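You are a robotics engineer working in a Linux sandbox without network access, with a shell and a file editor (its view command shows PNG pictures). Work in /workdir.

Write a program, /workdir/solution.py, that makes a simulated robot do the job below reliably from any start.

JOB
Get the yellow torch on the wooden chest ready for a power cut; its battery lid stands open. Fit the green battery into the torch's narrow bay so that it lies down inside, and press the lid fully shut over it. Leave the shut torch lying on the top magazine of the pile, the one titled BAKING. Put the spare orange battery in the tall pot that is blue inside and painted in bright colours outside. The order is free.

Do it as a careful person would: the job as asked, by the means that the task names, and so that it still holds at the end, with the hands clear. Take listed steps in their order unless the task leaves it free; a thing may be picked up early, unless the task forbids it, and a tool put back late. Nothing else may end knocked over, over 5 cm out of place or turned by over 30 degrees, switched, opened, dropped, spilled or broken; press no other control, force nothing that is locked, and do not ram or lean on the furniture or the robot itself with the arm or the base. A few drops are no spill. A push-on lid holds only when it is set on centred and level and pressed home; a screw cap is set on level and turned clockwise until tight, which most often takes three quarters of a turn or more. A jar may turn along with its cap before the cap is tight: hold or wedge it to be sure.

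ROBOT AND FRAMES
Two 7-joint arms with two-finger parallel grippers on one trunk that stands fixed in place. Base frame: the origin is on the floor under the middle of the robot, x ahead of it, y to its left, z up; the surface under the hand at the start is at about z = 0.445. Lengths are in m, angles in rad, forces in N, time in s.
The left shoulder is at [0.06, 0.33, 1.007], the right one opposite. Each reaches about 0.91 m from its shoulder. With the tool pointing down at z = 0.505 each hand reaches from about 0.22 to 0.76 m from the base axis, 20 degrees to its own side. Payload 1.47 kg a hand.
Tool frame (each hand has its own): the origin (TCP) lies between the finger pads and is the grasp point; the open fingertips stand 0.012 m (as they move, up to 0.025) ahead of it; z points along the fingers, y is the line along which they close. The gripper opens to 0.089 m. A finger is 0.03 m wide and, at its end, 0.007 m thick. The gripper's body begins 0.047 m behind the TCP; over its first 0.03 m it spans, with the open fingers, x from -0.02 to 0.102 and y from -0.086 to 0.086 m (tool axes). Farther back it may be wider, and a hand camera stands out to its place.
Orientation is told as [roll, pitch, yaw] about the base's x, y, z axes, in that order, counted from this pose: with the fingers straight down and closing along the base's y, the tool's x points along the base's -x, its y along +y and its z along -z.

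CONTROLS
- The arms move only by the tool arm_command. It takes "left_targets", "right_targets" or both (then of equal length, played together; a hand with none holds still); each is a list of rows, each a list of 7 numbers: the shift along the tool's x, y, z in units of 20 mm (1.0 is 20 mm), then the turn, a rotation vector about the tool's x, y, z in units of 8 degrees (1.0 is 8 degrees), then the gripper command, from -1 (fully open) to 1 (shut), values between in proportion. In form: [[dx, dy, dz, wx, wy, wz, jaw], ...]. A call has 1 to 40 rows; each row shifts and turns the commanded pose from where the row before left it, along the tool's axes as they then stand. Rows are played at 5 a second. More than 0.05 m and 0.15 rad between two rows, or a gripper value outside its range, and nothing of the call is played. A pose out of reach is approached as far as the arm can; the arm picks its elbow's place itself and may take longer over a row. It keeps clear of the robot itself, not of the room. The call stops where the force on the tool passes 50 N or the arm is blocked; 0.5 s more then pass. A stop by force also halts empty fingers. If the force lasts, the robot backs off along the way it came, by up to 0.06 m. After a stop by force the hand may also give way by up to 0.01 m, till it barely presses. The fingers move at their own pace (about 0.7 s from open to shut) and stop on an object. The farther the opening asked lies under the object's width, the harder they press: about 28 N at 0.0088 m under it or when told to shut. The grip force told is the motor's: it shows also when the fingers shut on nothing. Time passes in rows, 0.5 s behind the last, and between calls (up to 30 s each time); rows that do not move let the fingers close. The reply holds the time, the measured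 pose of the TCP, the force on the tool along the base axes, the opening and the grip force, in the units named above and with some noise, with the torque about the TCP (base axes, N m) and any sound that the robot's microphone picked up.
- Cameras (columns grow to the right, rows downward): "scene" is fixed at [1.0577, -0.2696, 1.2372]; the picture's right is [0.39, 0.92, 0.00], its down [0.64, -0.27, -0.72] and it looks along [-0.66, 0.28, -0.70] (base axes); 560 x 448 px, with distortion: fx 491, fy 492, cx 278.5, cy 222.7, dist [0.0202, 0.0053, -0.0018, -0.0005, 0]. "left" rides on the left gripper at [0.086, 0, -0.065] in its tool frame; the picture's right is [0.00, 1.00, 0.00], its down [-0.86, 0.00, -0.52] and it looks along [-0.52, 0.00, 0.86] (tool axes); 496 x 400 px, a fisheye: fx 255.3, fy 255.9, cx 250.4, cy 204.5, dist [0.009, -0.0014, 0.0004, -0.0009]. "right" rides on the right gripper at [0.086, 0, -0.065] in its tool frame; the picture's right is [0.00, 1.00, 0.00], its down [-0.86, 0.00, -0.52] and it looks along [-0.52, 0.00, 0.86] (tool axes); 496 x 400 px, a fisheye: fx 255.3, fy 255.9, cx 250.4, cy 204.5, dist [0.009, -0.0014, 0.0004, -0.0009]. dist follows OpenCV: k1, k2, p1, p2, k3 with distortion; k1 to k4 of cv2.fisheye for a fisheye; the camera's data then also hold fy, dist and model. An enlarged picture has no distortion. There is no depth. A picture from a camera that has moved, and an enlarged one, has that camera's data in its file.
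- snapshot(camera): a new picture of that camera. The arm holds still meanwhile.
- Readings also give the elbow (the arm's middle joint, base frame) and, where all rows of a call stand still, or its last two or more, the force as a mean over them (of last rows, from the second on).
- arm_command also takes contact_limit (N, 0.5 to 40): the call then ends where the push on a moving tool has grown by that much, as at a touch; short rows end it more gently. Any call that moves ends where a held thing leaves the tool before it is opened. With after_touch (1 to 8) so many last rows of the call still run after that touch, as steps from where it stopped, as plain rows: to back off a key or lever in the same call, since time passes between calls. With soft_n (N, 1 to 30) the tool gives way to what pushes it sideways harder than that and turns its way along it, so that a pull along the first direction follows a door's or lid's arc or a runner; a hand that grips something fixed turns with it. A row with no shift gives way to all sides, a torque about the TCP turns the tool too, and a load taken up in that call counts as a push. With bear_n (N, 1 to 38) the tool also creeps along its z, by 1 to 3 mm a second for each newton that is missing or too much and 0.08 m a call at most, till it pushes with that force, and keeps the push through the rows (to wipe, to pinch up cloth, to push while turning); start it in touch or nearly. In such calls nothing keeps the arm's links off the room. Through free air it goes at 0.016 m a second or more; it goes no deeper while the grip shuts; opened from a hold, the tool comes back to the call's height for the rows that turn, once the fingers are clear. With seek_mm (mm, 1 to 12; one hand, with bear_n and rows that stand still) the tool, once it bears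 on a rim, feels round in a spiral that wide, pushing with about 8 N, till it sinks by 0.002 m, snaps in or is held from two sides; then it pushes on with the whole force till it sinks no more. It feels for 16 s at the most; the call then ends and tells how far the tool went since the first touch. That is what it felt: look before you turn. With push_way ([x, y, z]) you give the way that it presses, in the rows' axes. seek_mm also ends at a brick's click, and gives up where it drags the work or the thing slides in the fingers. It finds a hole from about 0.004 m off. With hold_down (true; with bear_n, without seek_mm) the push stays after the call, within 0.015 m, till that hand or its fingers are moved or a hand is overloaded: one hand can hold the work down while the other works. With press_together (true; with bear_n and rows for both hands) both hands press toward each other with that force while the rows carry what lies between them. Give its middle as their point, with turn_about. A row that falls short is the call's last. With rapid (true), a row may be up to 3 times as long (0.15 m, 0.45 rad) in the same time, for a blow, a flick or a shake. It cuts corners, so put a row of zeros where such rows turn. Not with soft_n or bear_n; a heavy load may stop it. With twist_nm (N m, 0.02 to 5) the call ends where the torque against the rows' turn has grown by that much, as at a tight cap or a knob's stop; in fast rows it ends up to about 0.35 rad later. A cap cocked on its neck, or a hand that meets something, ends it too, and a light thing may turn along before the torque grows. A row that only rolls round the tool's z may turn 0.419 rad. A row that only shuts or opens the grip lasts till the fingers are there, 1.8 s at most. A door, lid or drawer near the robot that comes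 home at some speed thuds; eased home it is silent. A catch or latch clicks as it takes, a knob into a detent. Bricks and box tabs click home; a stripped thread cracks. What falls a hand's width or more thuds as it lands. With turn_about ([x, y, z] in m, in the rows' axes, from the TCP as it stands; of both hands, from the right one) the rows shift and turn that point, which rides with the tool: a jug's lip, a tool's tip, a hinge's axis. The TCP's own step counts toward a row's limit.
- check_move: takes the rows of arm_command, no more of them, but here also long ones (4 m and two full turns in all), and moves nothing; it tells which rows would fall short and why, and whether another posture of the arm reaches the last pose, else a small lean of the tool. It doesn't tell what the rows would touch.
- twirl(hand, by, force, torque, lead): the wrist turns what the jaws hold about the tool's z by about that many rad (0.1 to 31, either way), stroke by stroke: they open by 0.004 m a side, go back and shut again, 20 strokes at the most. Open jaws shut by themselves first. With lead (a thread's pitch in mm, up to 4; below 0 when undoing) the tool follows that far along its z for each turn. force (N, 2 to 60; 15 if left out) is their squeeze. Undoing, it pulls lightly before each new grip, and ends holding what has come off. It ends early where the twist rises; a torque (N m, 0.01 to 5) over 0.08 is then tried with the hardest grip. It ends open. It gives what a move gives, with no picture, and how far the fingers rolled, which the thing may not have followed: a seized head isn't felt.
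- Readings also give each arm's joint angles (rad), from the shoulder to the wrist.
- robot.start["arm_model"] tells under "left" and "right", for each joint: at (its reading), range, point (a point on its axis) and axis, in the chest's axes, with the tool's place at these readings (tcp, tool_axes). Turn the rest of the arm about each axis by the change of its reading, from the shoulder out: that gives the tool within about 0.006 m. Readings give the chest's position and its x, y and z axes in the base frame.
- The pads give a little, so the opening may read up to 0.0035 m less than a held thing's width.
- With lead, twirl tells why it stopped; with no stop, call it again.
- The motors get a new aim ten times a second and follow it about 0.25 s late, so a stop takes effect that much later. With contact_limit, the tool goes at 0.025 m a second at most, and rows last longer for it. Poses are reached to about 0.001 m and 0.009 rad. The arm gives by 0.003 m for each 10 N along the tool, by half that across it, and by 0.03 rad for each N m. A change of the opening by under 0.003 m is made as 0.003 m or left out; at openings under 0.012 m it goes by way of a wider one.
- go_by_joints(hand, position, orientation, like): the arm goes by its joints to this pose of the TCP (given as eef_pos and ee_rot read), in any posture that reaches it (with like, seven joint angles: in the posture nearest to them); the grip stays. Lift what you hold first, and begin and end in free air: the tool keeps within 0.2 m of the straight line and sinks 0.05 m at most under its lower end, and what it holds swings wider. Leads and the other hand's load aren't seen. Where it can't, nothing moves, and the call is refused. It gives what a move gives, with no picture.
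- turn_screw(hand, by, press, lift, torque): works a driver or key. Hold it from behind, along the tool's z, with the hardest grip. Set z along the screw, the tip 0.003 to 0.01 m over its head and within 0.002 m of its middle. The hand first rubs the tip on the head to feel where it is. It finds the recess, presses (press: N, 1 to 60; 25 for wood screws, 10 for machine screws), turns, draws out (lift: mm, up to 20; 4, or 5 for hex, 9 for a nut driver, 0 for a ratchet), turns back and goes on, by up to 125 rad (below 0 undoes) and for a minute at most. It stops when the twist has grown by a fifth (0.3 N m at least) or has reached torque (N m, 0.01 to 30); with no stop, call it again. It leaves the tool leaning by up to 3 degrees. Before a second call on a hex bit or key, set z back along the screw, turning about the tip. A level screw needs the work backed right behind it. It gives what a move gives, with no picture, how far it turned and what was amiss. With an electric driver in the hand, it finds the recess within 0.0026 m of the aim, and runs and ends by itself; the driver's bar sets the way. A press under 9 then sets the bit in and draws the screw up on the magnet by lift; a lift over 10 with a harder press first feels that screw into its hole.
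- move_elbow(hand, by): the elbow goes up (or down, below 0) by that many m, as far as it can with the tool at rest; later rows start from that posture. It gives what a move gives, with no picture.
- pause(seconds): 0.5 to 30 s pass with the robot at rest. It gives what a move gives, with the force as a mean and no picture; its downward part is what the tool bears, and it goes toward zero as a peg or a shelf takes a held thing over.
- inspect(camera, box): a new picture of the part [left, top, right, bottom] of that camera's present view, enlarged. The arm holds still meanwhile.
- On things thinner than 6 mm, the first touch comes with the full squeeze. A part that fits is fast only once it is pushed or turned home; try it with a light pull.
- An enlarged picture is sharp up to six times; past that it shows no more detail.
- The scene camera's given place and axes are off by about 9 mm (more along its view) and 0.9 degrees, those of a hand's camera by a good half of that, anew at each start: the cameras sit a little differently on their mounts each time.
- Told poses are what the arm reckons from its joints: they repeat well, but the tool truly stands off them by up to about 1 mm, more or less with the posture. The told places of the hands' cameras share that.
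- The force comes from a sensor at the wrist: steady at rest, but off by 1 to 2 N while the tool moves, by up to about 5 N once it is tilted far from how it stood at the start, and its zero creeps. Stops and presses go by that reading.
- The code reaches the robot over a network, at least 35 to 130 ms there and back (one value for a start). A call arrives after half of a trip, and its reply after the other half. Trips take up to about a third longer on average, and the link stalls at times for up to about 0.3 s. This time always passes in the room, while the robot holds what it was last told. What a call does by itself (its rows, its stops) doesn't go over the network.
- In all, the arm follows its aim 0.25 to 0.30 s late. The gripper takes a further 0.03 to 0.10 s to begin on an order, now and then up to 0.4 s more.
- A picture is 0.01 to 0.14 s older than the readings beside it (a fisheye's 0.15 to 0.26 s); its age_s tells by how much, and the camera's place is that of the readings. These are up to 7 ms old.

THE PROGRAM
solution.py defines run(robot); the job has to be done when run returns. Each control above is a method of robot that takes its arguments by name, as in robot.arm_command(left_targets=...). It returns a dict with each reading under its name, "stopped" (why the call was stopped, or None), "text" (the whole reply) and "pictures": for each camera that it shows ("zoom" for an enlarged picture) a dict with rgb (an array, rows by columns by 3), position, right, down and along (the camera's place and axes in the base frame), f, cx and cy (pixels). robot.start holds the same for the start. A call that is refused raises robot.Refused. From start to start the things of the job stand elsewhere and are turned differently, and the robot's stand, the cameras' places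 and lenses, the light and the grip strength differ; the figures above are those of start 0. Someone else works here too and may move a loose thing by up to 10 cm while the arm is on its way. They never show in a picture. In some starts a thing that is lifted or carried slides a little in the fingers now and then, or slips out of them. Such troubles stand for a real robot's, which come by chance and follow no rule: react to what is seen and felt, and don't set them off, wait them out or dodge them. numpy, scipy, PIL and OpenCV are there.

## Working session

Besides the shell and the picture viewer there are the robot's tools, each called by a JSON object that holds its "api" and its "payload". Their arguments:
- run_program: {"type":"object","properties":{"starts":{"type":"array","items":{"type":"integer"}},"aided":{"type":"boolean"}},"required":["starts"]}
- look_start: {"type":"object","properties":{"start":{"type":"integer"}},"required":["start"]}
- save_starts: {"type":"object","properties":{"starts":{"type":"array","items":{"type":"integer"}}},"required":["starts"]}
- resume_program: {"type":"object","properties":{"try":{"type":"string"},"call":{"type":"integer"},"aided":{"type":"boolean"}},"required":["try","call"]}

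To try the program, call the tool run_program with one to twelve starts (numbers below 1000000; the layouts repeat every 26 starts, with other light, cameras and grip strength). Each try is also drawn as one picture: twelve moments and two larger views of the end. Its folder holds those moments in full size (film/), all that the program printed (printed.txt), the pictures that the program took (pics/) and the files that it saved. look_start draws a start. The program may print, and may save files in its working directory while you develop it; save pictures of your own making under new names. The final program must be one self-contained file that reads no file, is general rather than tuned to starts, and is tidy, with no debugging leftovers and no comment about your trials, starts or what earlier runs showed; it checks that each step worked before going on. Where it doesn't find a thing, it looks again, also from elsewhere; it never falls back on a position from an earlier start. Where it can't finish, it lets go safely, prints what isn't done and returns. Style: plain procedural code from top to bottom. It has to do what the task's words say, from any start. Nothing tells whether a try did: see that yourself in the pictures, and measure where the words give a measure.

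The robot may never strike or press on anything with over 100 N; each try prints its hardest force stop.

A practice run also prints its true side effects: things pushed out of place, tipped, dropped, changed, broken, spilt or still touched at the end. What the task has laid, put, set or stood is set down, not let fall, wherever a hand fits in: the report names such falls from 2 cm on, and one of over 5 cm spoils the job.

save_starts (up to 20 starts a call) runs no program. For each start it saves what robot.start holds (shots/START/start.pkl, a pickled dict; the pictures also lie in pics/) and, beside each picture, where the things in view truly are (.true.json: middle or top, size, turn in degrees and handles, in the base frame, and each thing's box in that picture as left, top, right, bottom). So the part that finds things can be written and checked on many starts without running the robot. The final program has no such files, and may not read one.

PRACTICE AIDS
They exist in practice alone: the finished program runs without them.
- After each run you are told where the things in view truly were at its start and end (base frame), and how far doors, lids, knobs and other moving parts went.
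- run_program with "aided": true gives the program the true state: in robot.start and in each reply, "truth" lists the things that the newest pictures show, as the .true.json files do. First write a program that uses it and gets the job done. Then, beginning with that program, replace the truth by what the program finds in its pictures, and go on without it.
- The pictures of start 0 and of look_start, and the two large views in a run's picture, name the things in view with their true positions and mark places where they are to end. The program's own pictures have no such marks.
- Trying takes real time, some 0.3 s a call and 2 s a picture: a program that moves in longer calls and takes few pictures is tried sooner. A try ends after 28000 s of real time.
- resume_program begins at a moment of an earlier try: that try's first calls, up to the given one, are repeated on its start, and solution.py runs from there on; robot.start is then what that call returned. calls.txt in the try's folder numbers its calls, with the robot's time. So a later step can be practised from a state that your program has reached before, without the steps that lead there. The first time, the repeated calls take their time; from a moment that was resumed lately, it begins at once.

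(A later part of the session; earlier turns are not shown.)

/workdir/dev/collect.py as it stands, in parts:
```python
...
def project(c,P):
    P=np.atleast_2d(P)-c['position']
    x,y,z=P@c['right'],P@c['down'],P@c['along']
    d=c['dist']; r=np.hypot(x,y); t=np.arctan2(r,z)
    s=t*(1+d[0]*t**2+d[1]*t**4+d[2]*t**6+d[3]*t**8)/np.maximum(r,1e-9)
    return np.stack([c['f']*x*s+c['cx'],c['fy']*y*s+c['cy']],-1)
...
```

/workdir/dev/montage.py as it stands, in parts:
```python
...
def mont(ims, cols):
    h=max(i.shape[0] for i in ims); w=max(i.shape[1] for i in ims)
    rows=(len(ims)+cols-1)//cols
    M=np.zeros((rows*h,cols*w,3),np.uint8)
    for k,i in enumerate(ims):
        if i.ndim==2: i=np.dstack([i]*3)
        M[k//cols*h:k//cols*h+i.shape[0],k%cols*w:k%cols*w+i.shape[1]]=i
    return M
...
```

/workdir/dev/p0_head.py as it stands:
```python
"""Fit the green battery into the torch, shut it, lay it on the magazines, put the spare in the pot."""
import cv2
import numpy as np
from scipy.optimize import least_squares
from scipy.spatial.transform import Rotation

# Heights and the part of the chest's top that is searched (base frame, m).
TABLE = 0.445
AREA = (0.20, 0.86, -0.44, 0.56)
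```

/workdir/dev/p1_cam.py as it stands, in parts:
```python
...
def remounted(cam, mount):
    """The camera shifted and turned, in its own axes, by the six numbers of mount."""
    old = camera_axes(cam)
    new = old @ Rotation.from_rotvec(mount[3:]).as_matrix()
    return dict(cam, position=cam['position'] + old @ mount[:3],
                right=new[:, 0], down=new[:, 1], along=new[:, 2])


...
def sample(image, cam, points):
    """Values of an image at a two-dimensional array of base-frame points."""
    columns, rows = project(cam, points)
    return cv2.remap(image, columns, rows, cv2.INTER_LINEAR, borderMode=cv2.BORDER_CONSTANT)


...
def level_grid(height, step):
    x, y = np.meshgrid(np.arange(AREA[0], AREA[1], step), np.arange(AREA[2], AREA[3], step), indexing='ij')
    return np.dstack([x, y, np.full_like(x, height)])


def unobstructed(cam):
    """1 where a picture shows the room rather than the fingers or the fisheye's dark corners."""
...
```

View /workdir/dev/m1.png

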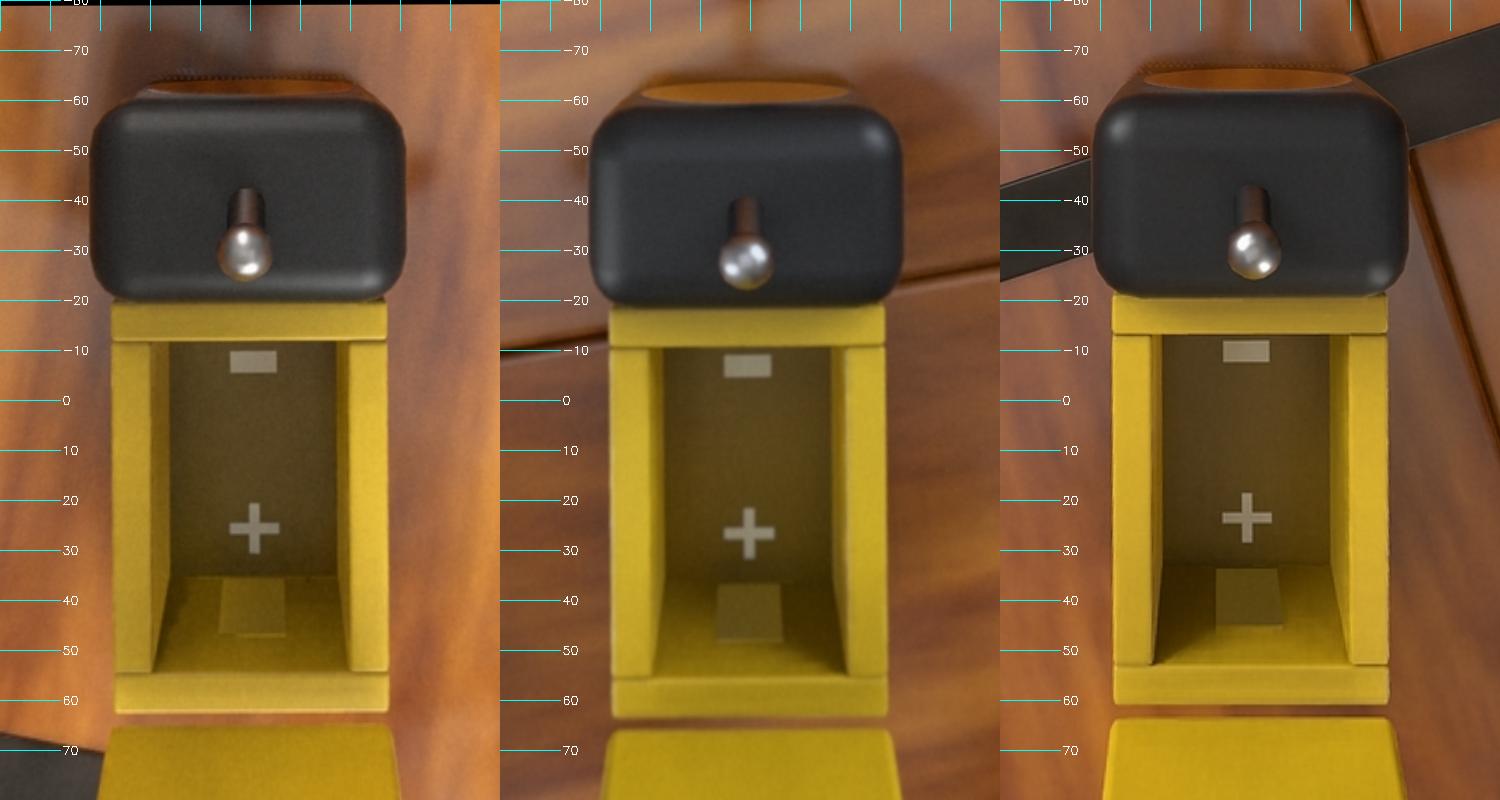

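```bash
cd /workdir
cat > dev/t_b.py <<'E'
import sys,pickle
exec(open('dev/p0_head.py').read()+open('dev/p1_cam.py').read())
sys.path.insert(0,'dev'); from montage import mont
ims=[];big=[]
for d in sys.argv[1:]:
    log=pickle.load(open(d+'/log.pkl','rb')); M=pickle.load(open(d+'/mount.pkl','rb'))
    for b in ('bat0','bat1'):
      for l in log:
        if l['tag']=='survey' and l['hand']=='right':
            c=remounted(l['pic'],M['right']); u,v=project(c,[l['truth'].get(b,log[-1]['truth'][b])['centre']])
            ims.append(cv2.resize(cv2.getRectSubPix(c['rgb'],(56,56),(float(u[0]),float(v[0]))),None,fx=2.5,fy=2.5,interpolation=cv2.INTER_CUBIC)[:,:,::-1])
        if l['tag']==b+'_zoom' and 'all' in M:
            c=remounted(l['pic'],M['all']); t=l['truth'][b]
            a=np.radians(t['yaw']+90); u=np.array([np.cos(a),np.sin(a),0]); v=np.array([-u[1],u[0],0])
            U,V=np.meshgrid(np.arange(-0.036,0.036,0.0002),np.linspace(-1.4,1.4,180),indexing='ij')
            P=np.r_[t['centre'][:2],0.4607]+U[...,None]*u+0.0168*(np.sin(V)[...,None]*v+np.cos(V)[...,None]*[0,0,1])
            im=sample(c['rgb'],c,P); big.append(im[:,:,::-1])
            hs=cv2.cvtColor(im,cv2.COLOR_RGB2HSV).astype(float)
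            p=im[:,60:120,2].astype(float).mean(1); dd=np.gradient(p)
            print([(round(k*0.2-36,1),round(dd[k])) for k in range(1,359) if abs(dd[k])>6 and abs(dd[k])>=max(abs(dd[k-1]),abs(dd[k+1])) and not 115<k<175], 'label hsv',np.median(hs[190:215,60:120].reshape(-1,3),0))
A=mont(ims,8);B=mont(big,6)
cv2.imwrite('dev/m1.png',mont([A],1) if 0 else np.vstack([A,np.pad(B,((0,0),(0,A.shape[1]-B.shape[1]),(0,0)))]))
E
python3 dev/t_b.py runs/009_start{8,3,11} runs/008_start{0,2,6}
```

```text
[(-31.0, 54), (-30.4, -8), (-27.4, -22), (-25.0, 48), (-23.4, -46), (8.4, 44), (10.6, -47), (12.8, 23), (27.4, -30)] label hsv [ 63.  114.  145.5]
[(-29.8, 36), (-26.2, -21), (-23.8, 49), (-22.2, -52), (9.6, 44), (11.8, -46), (14.0, 41), (28.6, -30)] label hsv [ 13. 195. 247.]
[(-28.6, 36), (-25.0, -22), (-22.8, 35), (-21.0, -35), (10.6, 32), (12.8, -33), (15.2, 9), (29.6, -20)] label hsv [ 67. 121. 125.]
[(-31.2, 44), (-30.6, -11), (-27.2, -14), (-25.0, 40), (-23.2, -38), (8.4, 36), (10.6, -36), (12.8, 22), (27.4, -40)] label hsv [ 13. 184. 209.]
[(-28.8, 38), (-25.2, -24), (-23.0, 45), (-21.2, -52), (10.6, 47), (12.6, -45), (15.0, 27), (29.4, -26)] label hsv [ 64. 112. 129.]
[(-28.8, 40), (-25.6, -32), (-23.2, 46), (-21.4, -51), (10.4, 44), (12.4, -42), (14.6, 19), (29.0, -19)] label hsv [ 13. 199. 239.]
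```

View /workdir/dev/m1.png

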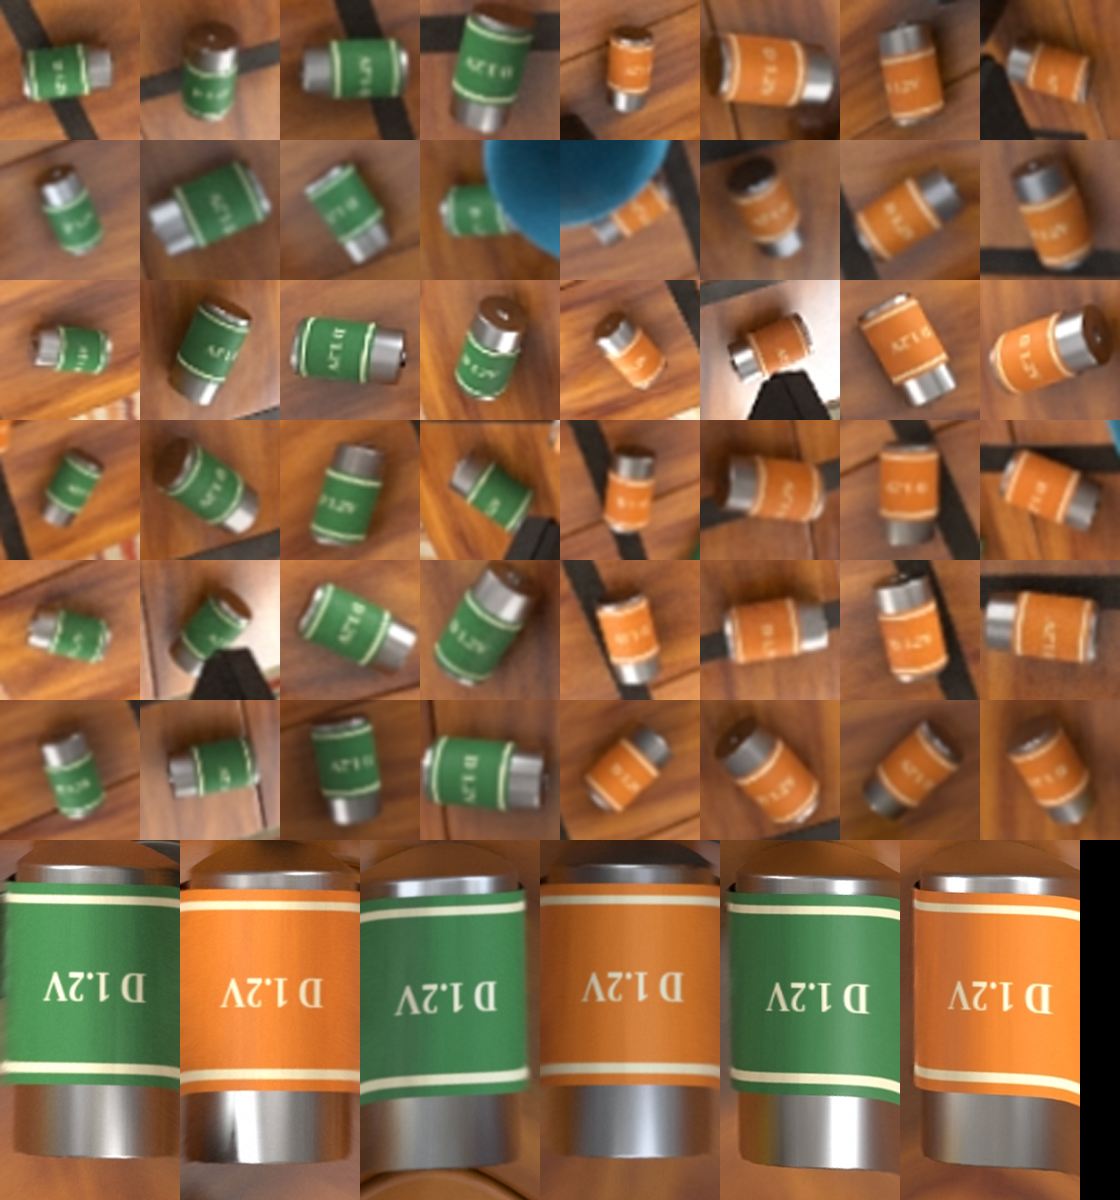

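```bash
cd /workdir; cat > dev/p0_head.py <<'E'
"""Fit the green battery into the torch, shut the lid, lay the torch on the magazines, pot the spare battery.

A pose is [x, y, z, yaw, roll, pitch] in the base frame. A battery's own x points to its plus end, the torch's
from its head to the lid's hinge, where the bay is marked plus. A hand at the same yaw lies along the thing,
with its camera over the minus end or the head.
"""
import cv2
import numpy as np
from scipy.optimize import least_squares
from scipy.spatial.transform import Rotation

# The chest's top and the part of it that is searched (x from, x to, y from, y to).
TABLE = 0.445
AREA = (0.20, 0.86, -0.44, 0.56)

# Battery: its radius, half its length, and the label's and the stripes' edges along it.
CELL_RADIUS = 0.0166
CELL_HALF = 0.0305
LABEL = (-0.0266, 0.0136)
STRIPES = ((-0.0244, -0.0226), (0.0092, 0.0112))

# Torch, measured from the middle of its underside.
BODY_HALF = 0.0275
BAY_MIDDLE = 0.020
BAY_HALF = (0.033, 0.0197)
RIM = 0.041
HINGE = np.array([0.061, 0.0, 0.045])
LID_LENGTH = 0.081
LID_OPEN = np.radians(100)

# Pot and magazine pile.
POT_RADIUS = 0.056
POT_TOP = TABLE + 0.150
PILE_HALF = (0.145, 0.1075)
PILE_TOP = TABLE + 0.0375

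# The height of each thing's own origin while it lies on the chest.
REST = {'pile': PILE_TOP, 'pot': POT_TOP, 'torch': TABLE, 'green': TABLE + 0.0157, 'orange': TABLE + 0.0157}


# ---------------------------------------------------------------- geometry

def turn_of(pose):
    return Rotation.from_euler('ZXY', pose[3:]).as_matrix()


def placed(pose, points):
    """Points of a thing's own frame in the base frame."""
    return np.asarray(points) @ turn_of(pose).T + pose[:3]


def within(pose, points):
    """Base-frame points in a thing's own frame."""
    return (np.asarray(points) - pose[:3]) @ turn_of(pose)


def nearest_turn(angle, reference):
    """The same angle, wound by whole turns to lie nearest the reference."""
    return angle + 2 * np.pi * np.round((reference - angle) / (2 * np.pi))


def lattice(*ranges):
    return np.stack(np.meshgrid(*ranges, indexing='ij'), axis=-1).reshape(-1, len(ranges))


def ring(radius, count=24):
    angles = np.arange(count) * 2 * np.pi / count
    return radius * np.stack([np.cos(angles), np.sin(angles), 0 * angles], axis=1)


def arcs(stations, angles):
    """Points on a battery's skin at stations along it and angles from its top."""
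    x, angle = lattice(stations, angles).T
    return np.stack([x, CELL_RADIUS * np.sin(angle), CELL_RADIUS * np.cos(angle)], axis=1)


def on_lid(angle, along, above=0.0, across=0.0):
    """A point of the lid, opened by that angle, in the torch's frame."""
    return HINGE + [above * np.sin(angle) - along * np.cos(angle), across,
                    above * np.cos(angle) + along * np.sin(angle)]
E
cat > dev/p2_find.py <<'E'


# ---------------------------------------------------------------- finding things

def ramp(values, zero, one):
    return np.clip((values - zero) / (one - zero), 0, 1)


def with_colours(cam):
    """The picture with maps, from 0 to 1, of the colours that tell the things apart."""
    rgb = cv2.GaussianBlur(np.float32(cam['rgb']) / 255, (0, 0), 0.6)
    hue, colour, light = cv2.split(cv2.cvtColor(rgb, cv2.COLOR_RGB2HSV))
    fine = cv2.morphologyEx(rgb[..., 2], cv2.MORPH_TOPHAT, np.ones((2 * int(cam['f'] / 80) + 1,) * 2))
    maps = {'yellow': ramp(hue, 35, 42) * ramp(hue, 72, 62) * ramp(colour, 0.35, 0.55),
            'green': ramp(hue, 85, 105) * ramp(hue, 170, 155) * ramp(colour, 0.12, 0.3),
            'blue': ramp(hue, 170, 182) * ramp(hue, 222, 210) * ramp(colour, 0.2, 0.35),
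            'orange': ramp(hue, 14, 20) * ramp(hue, 38, 32) * ramp(colour, 0.45, 0.65) * ramp(light, 0.4, 0.65),
            'black': ramp(light, 0.5, 0.35) * ramp(colour, 0.55, 0.35),
            'silver': ramp(colour, 0.55, 0.25) * ramp(light, 0.22, 0.36),
            'white': ramp(colour, 0.25, 0.15) * ramp(light, 0.45, 0.6),
            'stripe': ramp(fine, 0.03, 0.16),
            'light': light, 'pale': rgb[..., 2], 'seen': unobstructed(cam)}
    maps['print'] = cv2.dilate(maps['stripe'], np.ones((5, 5))) * maps['orange']
    return dict(cam, maps={name: np.float32(image) for name, image in maps.items()})


def outline(half_length, half_width):
    """Points round a rectangle in its own frame."""
    return np.vstack([lattice(np.linspace(-half_length, half_length, 9), [-half_width, half_width], [0.0]),
                      lattice([-half_length, half_length], np.linspace(-half_width, half_width, 7), [0.0])])


def looks_of(name):
    """What a thing looks like: (colour, points, whether the colour is there or not) for each of its parts."""
    if name == 'pot':
        return [('blue', ring(POT_RADIUS - 0.003, 36), True), ('blue', ring(POT_RADIUS - 0.014), True),
                ('blue', ring(POT_RADIUS + 0.003, 36), False)]
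    if name == 'pile':
        length, width = PILE_HALF
        return [('white', outline(length - 0.006, width - 0.006), True),
                ('white', outline(length + 0.022, width + 0.022), False),
                ('stripe', lattice(np.linspace(-0.11, 0.11, 9), np.linspace(-0.08, 0.08, 7), [0.0]), True)]
    if name == 'torch':
        along = np.linspace(-0.012, 0.057, 7)
        beside = np.vstack([lattice(along, [-0.034, 0.034], [0.0, RIM]),
                            lattice([-0.028], [-0.02, 0.0, 0.02], [0.052] * 4)])
        return [('yellow', lattice(along, [-0.024, 0.024], [0.004, RIM]), True),
                ('yellow', lattice([-0.015, 0.057], [-0.02, -0.007, 0.007, 0.02], [RIM]), True),
                ('black', lattice([-0.056, -0.042, -0.027], [-0.025, -0.012, 0.012, 0.025], [0.052]), True),
                ('yellow', beside, False)]
    top = np.linspace(-0.6, 0.6, 5)
    return [(name, arcs([-0.018, -0.012, 0.0, 0.005], top * 1.3), True),
            ('stripe', arcs([np.mean(STRIPES[0])], top * 1.3), True),
            ('stripe', arcs([np.mean(STRIPES[1])], top * 1.3), True),
            ('silver', arcs([0.017, 0.021, 0.026], top * 0.8), True),
            ('silver', np.vstack([lattice([0.037], [-0.008, 0.008], [0.015]),
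                                  lattice([0.02], [-0.027, 0.027], [0.0])]), False)]


def likeness(name, views, spots):
    """How well a thing at each of the spots [x, y, yaw] matches the two views that show it best."""
    cos, sin = np.cos(spots[:, 2:]), np.sin(spots[:, 2:])
    scores = np.ones((len(views), len(spots)))
    parts = looks_of(name)
    for colour, points, present in parts:
        x, y, z = points.T
        where = np.dstack([spots[:, :1] + cos * x - sin * y, spots[:, 1:2] + sin * x + cos * y,
                           np.broadcast_to(REST[name] + z, (len(spots), len(z)))])
        for score, view in zip(scores, views):
            values, seen = cv2.split(sample(view['stacks'][colour], view, where))
            share = seen.mean(axis=1)
            found = values.mean(axis=1) / np.maximum(share, 0.01)
            score *= (found if present else 1 - 0.9 * found) * ramp(share, 0.35, 0.7)
    return np.sort(np.maximum(scores, 0) ** (1 / len(parts)), axis=0)[-2:].mean(axis=0)


def seeds_for(name, views, pile):
    """The places where a thing's colour is strongest."""
    colour, height, size = {'pot': ('blue', POT_TOP, 0.08), 'pile': ('white', PILE_TOP, 0.2),
                            'torch': ('yellow', TABLE + RIM, 0.05), 'green': ('green', TABLE + 0.027, 0.024),
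                            'orange': ('print', TABLE + 0.027, 0.03)}[name]
    step = 0.004
    grid = level_grid(height, step)
    cells = int(size / step) | 1
    strength = sum(cv2.blur(sample(view['stacks'][colour], view, grid)[..., 0], (cells, cells)) for view in views)
    if pile is not None and name in ('green', 'orange'):
        strength[(np.abs(within(pile, grid))[..., :2] < np.add(PILE_HALF, 0.015)).all(axis=2)] = 0
    seeds = []
    while len(seeds) < (14 if name == 'orange' else 5) and strength.max() > 0.03:
        i, j = np.unravel_index(strength.argmax(), strength.shape)
        seeds.append(grid[i, j, :2])
        cv2.circle(strength, (int(j), int(i)), int(0.8 * cells), 0, -1)
    return seeds, size


def search(name, views, pile=None):
    """The likeliest pose of a thing on the chest, and its score from 0 to 1."""
    seeds, size = seeds_for(name, views, pile)
    yaws = {'pot': [0.0], 'pile': np.arange(12) * np.pi / 12}.get(name, np.arange(24) * np.pi / 12)
    best, best_score = np.zeros(3), 0.0
    for seed in seeds:
        step = np.array([size / 9, size / 9, 0 if name == 'pot' else np.pi / 12])
        spots = lattice(*(middle + step[0] * np.arange(-5, 6) for middle in seed), yaws)
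        for _ in range(6):
            scores = likeness(name, views, spots)
            spot, score = spots[scores.argmax()], scores.max()
            if score < 0.6 * best_score:
                break
            step = step / 2
            spots = spot + step * lattice(*[np.arange(-2, 3)] * 3)
        if score > best_score:
            best, best_score = spot, score
    return np.array([best[0], best[1], REST[name], best[2], 0.0, 0.0]), best_score


def cell_edges(view, pose):
    """Edges on a battery's label that face the camera: (colour, points, way along, way to more of the colour)."""
    eye = within(pose, view['position'])
    spread = np.arccos(min(1.0, CELL_RADIUS / np.hypot(eye[1], eye[2]))) - 0.12
    angles = np.arctan2(eye[1], eye[2]) + np.linspace(-spread, spread, 25)
    along = np.stack([0 * angles, np.cos(angles), -np.sin(angles)], axis=1)
    return [('pale', arcs([station], angles), along, np.array([way, 0.0, 0.0]))
            for stripe in STRIPES for station, way in zip(stripe, (1, -1))]


def bay_edges(last):
    """Edges of the bay's rim as seen from over the torch's head, up to a station along the torch."""
    x, y = np.eye(3)[:2]
    near, far = BAY_MIDDLE - BAY_HALF[0], BAY_MIDDLE + BAY_HALF[0]
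    along, across = np.linspace(near + 0.002, min(last, far - 0.002), 16), np.linspace(-0.017, 0.017, 24)
    edges = [('light', lattice([near], across, [RIM]), y, -x)]
    for side in (-1, 1):
        edges.append(('yellow', lattice(along, [side * BODY_HALF], [RIM]), x, -side * y))
        edges.append(('light', lattice(along, [side * BAY_HALF[1]], [RIM]), x, side * y))
    if last > far:
        edges.append(('yellow', lattice([HINGE[0]], across, [RIM]), y, -x))
    return edges


def fit_edges(view, edges, guess, doubt, reaches):
    """The pose, about doubt off the guess, that lays the edges on the picture's, and the share that then fit."""
    def pixels(pose, points):
        return np.stack(project(view, placed(pose, points)), axis=-1).astype(float)

    points = np.vstack([edge[1] for edge in edges])
    per_metre = view['f'] / np.linalg.norm(placed(guess, points).mean(axis=0) - view['position'])
    change = np.zeros(6)
    for reach in reaches:
        pose = guess + change * doubt
        offsets = np.arange(-reach * per_metre - 1.5, reach * per_metre + 1.5, 0.5)
        normals, targets, weights = [], [], []
        for colour, part, along, inward in edges:
            at = pixels(pose, part)
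            normal = (pixels(pose, part + 0.001 * along) - at) @ [[0, 1], [-1, 0]]
            normal *= np.sign((normal * (pixels(pose, part + 0.001 * inward) - at)).sum(axis=1))[:, None]
            normal /= np.maximum(np.linalg.norm(normal, axis=1), 1e-9)[:, None]
            lines = np.float32(at[:, None] + offsets[:, None] * normal[:, None])
            profile = cv2.remap(view['maps'][colour], lines, None, cv2.INTER_LINEAR, borderMode=cv2.BORDER_REPLICATE)
            rise = cv2.GaussianBlur(np.gradient(profile, axis=1), (9, 1), 1.5)
            peak = (rise * (1 - 0.5 * (offsets / offsets[-1]) ** 2))[:, 1:-1].argmax(axis=1) + 1
            before, top, after = (rise[np.arange(len(peak)), peak + k] for k in (-1, 0, 1))
            nudge = np.clip((after - before) / np.maximum(4 * top - 2 * before - 2 * after, 1e-6), -1, 1)
            normals.append(normal)
            targets.append(at + normal * (offsets[peak] + 0.5 * nudge)[:, None])
            weights.append(ramp(top, 0.004, 0.016))
        normals, targets, weights = np.vstack(normals), np.vstack(targets), np.concatenate(weights)
        for _ in range(4):
            def gaps(trial):
                return ((pixels(guess + trial * doubt, points) - targets) * normals).sum(axis=1) / per_metre

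            gap = gaps(change)
            slopes = np.stack([gaps(change + 0.1 * unit) - gaps(change - 0.1 * unit) for unit in np.eye(6)], 1) / 0.2
            trust = weights / (1 + (gap / (0.3 * reach)) ** 2) ** 2 / 0.0004 ** 2
            change -= np.linalg.solve(slopes.T * trust @ slopes + np.eye(6), slopes.T * trust @ gap + change)
    return guess + change * doubt, float(np.mean((np.abs(gaps(change)) < 0.0006) & (weights > 0.3)))
E
python3 - <<'E'
s=open('/workdir/dev/p2_find.py').read()
s=s.replace("""    return dict(cam, maps={name: np.float32(image) for name, image in maps.items()})
""","""    return dict(cam, maps={name: np.float32(image) for name, image in maps.items()})
""")
s=s.replace("'light': light, 'pale': rgb[..., 2], 'seen': unobstructed(cam)}","'light': light, 'pale': rgb[..., 2]}")
s=s.replace("""    return dict(cam, maps={name: np.float32(image) for name, image in maps.items()})
""","""    seen = unobstructed(cam)
    return dict(cam, maps={name: np.float32(image) for name, image in maps.items()},
                stacks={name: np.float32(np.dstack([image * seen, seen])) for name, image in maps.items()})
""")
open('/workdir/dev/p2_find.py','w').write(s)
E
cat > dev/t_find.py <<'E'
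import sys,pickle,time
exec(''.join(open(f'dev/{f}.py').read() for f in ('p0_head','p1_cam','p2_find')))
def err(p,t,name):
    a=np.radians(t['yaw']+90); d=p[:2]-t['centre'][:2]
    da=np.degrees(nearest_turn(p[3]-a,0)); 
    if name=='pile': da=(da+90)%180-90
    if name=='pot': da=0
    return np.array([d@[np.cos(a),np.sin(a)]*1e3,d@[-np.sin(a),np.cos(a)]*1e3,da])
def tr(name,p,T):
    if name in('green','orange'): return min([T['bat0'],T['bat1']],key=lambda t:np.linalg.norm(p[:2]-t['centre'][:2]))
    return T[{'pile':'magazine','pot':'painted pot'}.get(name,name)]
f=lambda e:'(%5.1f %5.1f %5.1f)'%tuple(e)
if __name__=='__main__':
  for d in sys.argv[1:]:
    log=pickle.load(open(d+'/log.pkl','rb')); M=pickle.load(open(d+'/mount.pkl','rb')); T=log[-1]['truth']
    V=lambda l: with_colours(remounted(l['pic'],M[l['hand']]))
    pile=None; print(d); B={}
    for h in ('left','right'):
        views=[V(l) for l in log if l['tag']=='survey' and l['hand']==h]; o=''; t=time.time()
        for name in REST:
            if name=='pile' and h=='right': continue
            p,s=search(name,views,pile); B[name]=p
            if name=='pile': pile=p
            o+=f' {name} {s:.2f}'+f(err(p,tr(name,p,T),name))
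        print(' ',h[0],o,round(time.time()-t,1))
    for l in log:
        if l['tag'].endswith('high'):
            o=''
            for name in list(REST)[1:]:
                p,s=search(name,[V(l)],pile); e=err(p,tr(name,p,T),name)
                o+=f' {name} {s:.2f}'+(f(e) if np.abs(e).max()<25 else '(      WRONG      )')
            print('  ',l['tag'][:4],o)
    o=''
    for l in log:
        if l['tag'] in('bat0_zoom','bat1_zoom'):
            t=T[l['tag'][:4]]; g=min([B['green'],B['orange']],key=lambda p:np.linalg.norm(p[:2]-t['centre'][:2])); v=V(l)
            p,s=fit_edges(v,cell_edges(v,g),g,np.array([.005,.005,.0005,.15,0,0]),(.005,.003,.0015,.001)); o+=f' cell {s:.2f}'+f(err(p,t,'g'))
        if l['tag']=='torch_zoom':
            v=V(l); p,s=fit_edges(v,bay_edges(1),B['torch'],np.array([.005,.005,.003,.1,0,0]),(.005,.003,.0015,.001)); o+=f' bay {s:.2f}'+f(err(p,T['torch'],'g'))+' dz %.1f'%((p[2]-TABLE)*1e3)
    print('   fine',o)
E
python3 dev/t_find.py runs/009_start{8,3,11} runs/008_start{0,2,6}
```

```text
runs/009_start8
  l  pile 0.65( -1.9   2.0   1.8) pot 0.89( -1.6   1.2   0.0) torch 0.73(  0.1  -1.5   1.2) green 0.68( -4.3  -0.3   0.1) orange 0.94(  2.8  -1.3   1.6) 0.8
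  r  pot 0.81( -0.7   1.6   0.0) torch 0.86(  0.4  -1.5   2.1) green 0.94( -1.5  -0.7  -0.8) orange 0.83(  0.0  -1.2  -0.8) 0.7
   bat0  pot 0.22(      WRONG      ) torch 0.45(      WRONG      ) green 0.95( -1.0   0.8   2.5) orange 0.71( -0.4  -1.7  -0.8)
   bat1  pot 0.00(      WRONG      ) torch 0.82(  0.2  -0.1  -0.7) green 0.95( -3.0  -1.5   0.6) orange 0.94(  0.5  -2.8  -2.6)
   torc  pot 0.19(      WRONG      ) torch 1.00(  1.9  -1.8   0.7) green 0.92( -3.6  -0.9   2.9) orange 0.84( -0.7  -1.1   1.6)
   pot_  pot 0.97(  0.2   2.5   0.0) torch 0.36(      WRONG      ) green 0.00(      WRONG      ) orange 0.93( -0.2  -1.6  -4.5)
   fine  cell 1.00( -0.3   0.3  -0.1) cell 1.00(  0.8  -0.3  -0.2) bay 0.99(  1.2  -0.3   0.5) dz 0.4
runs/009_start3
  l  pile 0.65(  4.7   0.1   2.7) pot 0.36( 82.0   3.2   0.0) torch 0.95(  2.1  -0.0   2.5) green 0.94(  2.1  -3.1   0.4) orange 0.63( -2.6   1.7   4.3) 0.8
  r  pot 0.97(  1.7   1.3   0.0) torch 0.93(  1.1   1.7  -2.2) green 0.80(  0.7   1.7  -2.4) orange 0.86( -0.8  -1.6  -1.3) 0.6
   bat0  pot 0.24(      WRONG      ) torch 0.90(  0.0   1.2   1.6) green 0.84(  1.5   2.5   1.8) orange 0.79( -1.1  -0.1   2.0)
   bat1  pot 0.96(  2.7  -1.0   0.0) torch 0.57(      WRONG      ) green 0.92( -0.2   1.6  -1.9) orange 0.92( -1.2   2.4   2.5)
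   torc  pot 0.32(      WRONG      ) torch 0.99(  2.0  -1.2   1.6) green 0.85(  2.4  -1.3   1.4) orange 0.64(      WRONG      )
   pot_  pot 0.98(  1.1   2.0   0.0) torch 0.87( -3.2   4.2  -0.3) green 0.00(      WRONG      ) orange 0.87( -1.5  -2.5  -1.8)
   fine  cell 1.00(  2.2  -0.4   0.2) cell 1.00( -0.1   0.8  -0.3) bay 0.98(  3.0   0.2   0.2) dz -1.3
runs/009_start11
  l  pile 0.63( -3.8  -1.4   0.4) pot 0.42( -3.6  -1.2   0.0) torch 0.59(  6.7  13.3 -24.7) green 0.69( -2.1  -3.3  -1.8) orange 0.54(-71.1  44.3 -147.1) 0.8
  r  pot 0.62( -1.2   0.9   0.0) torch 0.94( -3.0  -1.2   1.6) green 0.94(  0.7  -0.5   1.9) orange 0.92(  0.5  -0.9   0.3) 0.6
   bat0  pot 0.00(      WRONG      ) torch 0.54(      WRONG      ) green 0.99(  1.4  -0.6   2.4) orange 0.83(  0.4  -5.6  -2.6)
   bat1  pot 0.00(      WRONG      ) torch 0.52(      WRONG      ) green 1.00(  1.6   0.9  -1.3) orange 0.97(  1.0   2.9   0.7)
   torc  pot 0.60( -8.0  15.8   0.0) torch 0.99(  0.1   0.9   0.2) green 0.53(      WRONG      ) orange 0.96(  0.1  -0.5   0.3)
   pot_  pot 0.98(  0.6   0.5   0.0) torch 0.91(  0.8   2.8   0.7) green 0.00(      WRONG      ) orange 0.47(      WRONG      )
   fine  cell 1.00(  1.7   0.8   0.5) cell 1.00(  1.5   1.1   0.3) bay 0.99(  0.0  -0.3   0.3) dz -0.8
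runs/008_start0
  l  pile 0.66(  2.8   1.3   2.7) pot 0.13(-65.4 -289.6   0.0) torch 0.92( -0.7  -3.1  -0.4) green 0.93(  0.1  -0.4  -1.9) orange 0.93( -0.6  -2.2   2.1) 0.8
  r  pot 0.97(  0.8  -1.3   0.0) torch 0.91( -1.4  -0.4   0.1) green 0.95( -1.6  -4.6   0.4) orange 0.84(  1.4   0.8  -0.7) 0.7
   bat0  pot 0.25(      WRONG      ) torch 0.54(      WRONG      ) green 0.99( -0.5   0.3  -0.5) orange 0.98(  0.4  -3.6   0.2)
   bat1  pot 0.37(      WRONG      ) torch 0.76(  0.8  -6.3   5.2) green 1.00( -0.2  -1.0  -1.0) orange 0.91(  0.4  -0.3   0.7)
   torc  pot 0.23(      WRONG      ) torch 0.99( -1.6   0.6   0.1) green 0.86( -1.0  -3.3  -4.8) orange 0.64(      WRONG      )
   pot_  pot 0.98( -0.4  -0.5   0.0) torch 0.82(  5.4  -2.4   1.5) green 0.00(      WRONG      ) orange 0.97(  0.3   2.9   0.2)
   fine  cell 1.00( -1.0   1.8   0.0) cell 1.00(  1.3   0.4   0.2) bay 0.98( -1.0   0.1  -0.5) dz -1.6
runs/008_start2
  l  pile 0.65( -2.3  -2.5   0.9) pot 0.13(133.0 302.3   0.0) torch 0.70( -2.4   1.8   2.5) green 0.49(-18.5  -3.9 178.4) orange 0.78(  3.7   3.1  -0.5) 0.9
  r  pot 0.90(  4.8   5.0   0.0) torch 0.81(-15.0   2.5  -5.4) green 0.93(  2.6   3.9  -1.1) orange 0.88(  4.2  -1.8  -0.5) 0.7
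   bat0  pot 0.00(      WRONG      ) torch 0.88(      WRONG      ) green 1.00( -0.1   9.9  -0.2) orange 0.95(  9.2  -3.6  -0.0)
   bat1  pot 0.28(      WRONG      ) torch 0.43(      WRONG      ) green 0.98( -0.9  -3.5  -1.1) orange 0.93(  2.2   0.5  -3.3)
   torc  pot 0.23(      WRONG      ) torch 1.00( -2.9   3.9  -1.2) green 0.00(      WRONG      ) orange 0.86( -0.4  -6.5   0.9)
   pot_  pot 0.92(  0.5   3.0   0.0) torch 0.82( -3.0   4.9  -0.3) green 0.85(  1.0  -2.2  10.6) orange 0.82(  2.7  -6.3  -6.1)
   fine  cell 1.00(  3.4   6.0  -1.4) cell 1.00(  4.7   0.9  -1.6) bay 0.56(-14.9   5.9  -1.2) dz -2.9
runs/008_start6
  l  pile 0.66( -1.5   1.8   1.8) pot 0.28(-25.3 -15.7   0.0) torch 0.93( -0.2   1.8   0.1) green 0.57(  2.7  -3.3  -1.8) orange 0.91(  0.8  -1.8   2.3) 0.8
  r  pot 0.83(  0.6   3.3   0.0) torch 0.92(  3.8  -3.4  -0.9) green 0.93( -0.7  -1.4  -0.9) orange 0.97( -0.1   2.2   1.8) 0.7
   bat0  pot 0.43(      WRONG      ) torch 0.58(      WRONG      ) green 0.96(  1.3  -4.2  -0.4) orange 0.97(  2.8   0.5  -2.8)
   bat1  pot 0.51(      WRONG      ) torch 0.71( 12.4  14.0 -21.5) green 0.96( -3.4  -7.1   4.7) orange 0.94(  2.8  -3.3   0.4)
   torc  pot 0.38(      WRONG      ) torch 1.00( -0.3  -1.8   1.9) green 0.20(      WRONG      ) orange 0.68(  1.1   3.5 -13.2)
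   pot_  pot 0.94(  0.5  -1.1   0.0) torch 0.94( -2.6  -5.1   1.5) green 0.98(  2.2  -5.8   3.3) orange 0.51(      WRONG      )
   fine  cell 1.00(  2.8   0.2   1.2) cell 1.00(  1.7  -0.4   1.2) bay 0.99(  2.3  -1.5   1.5) dz -2.1
```

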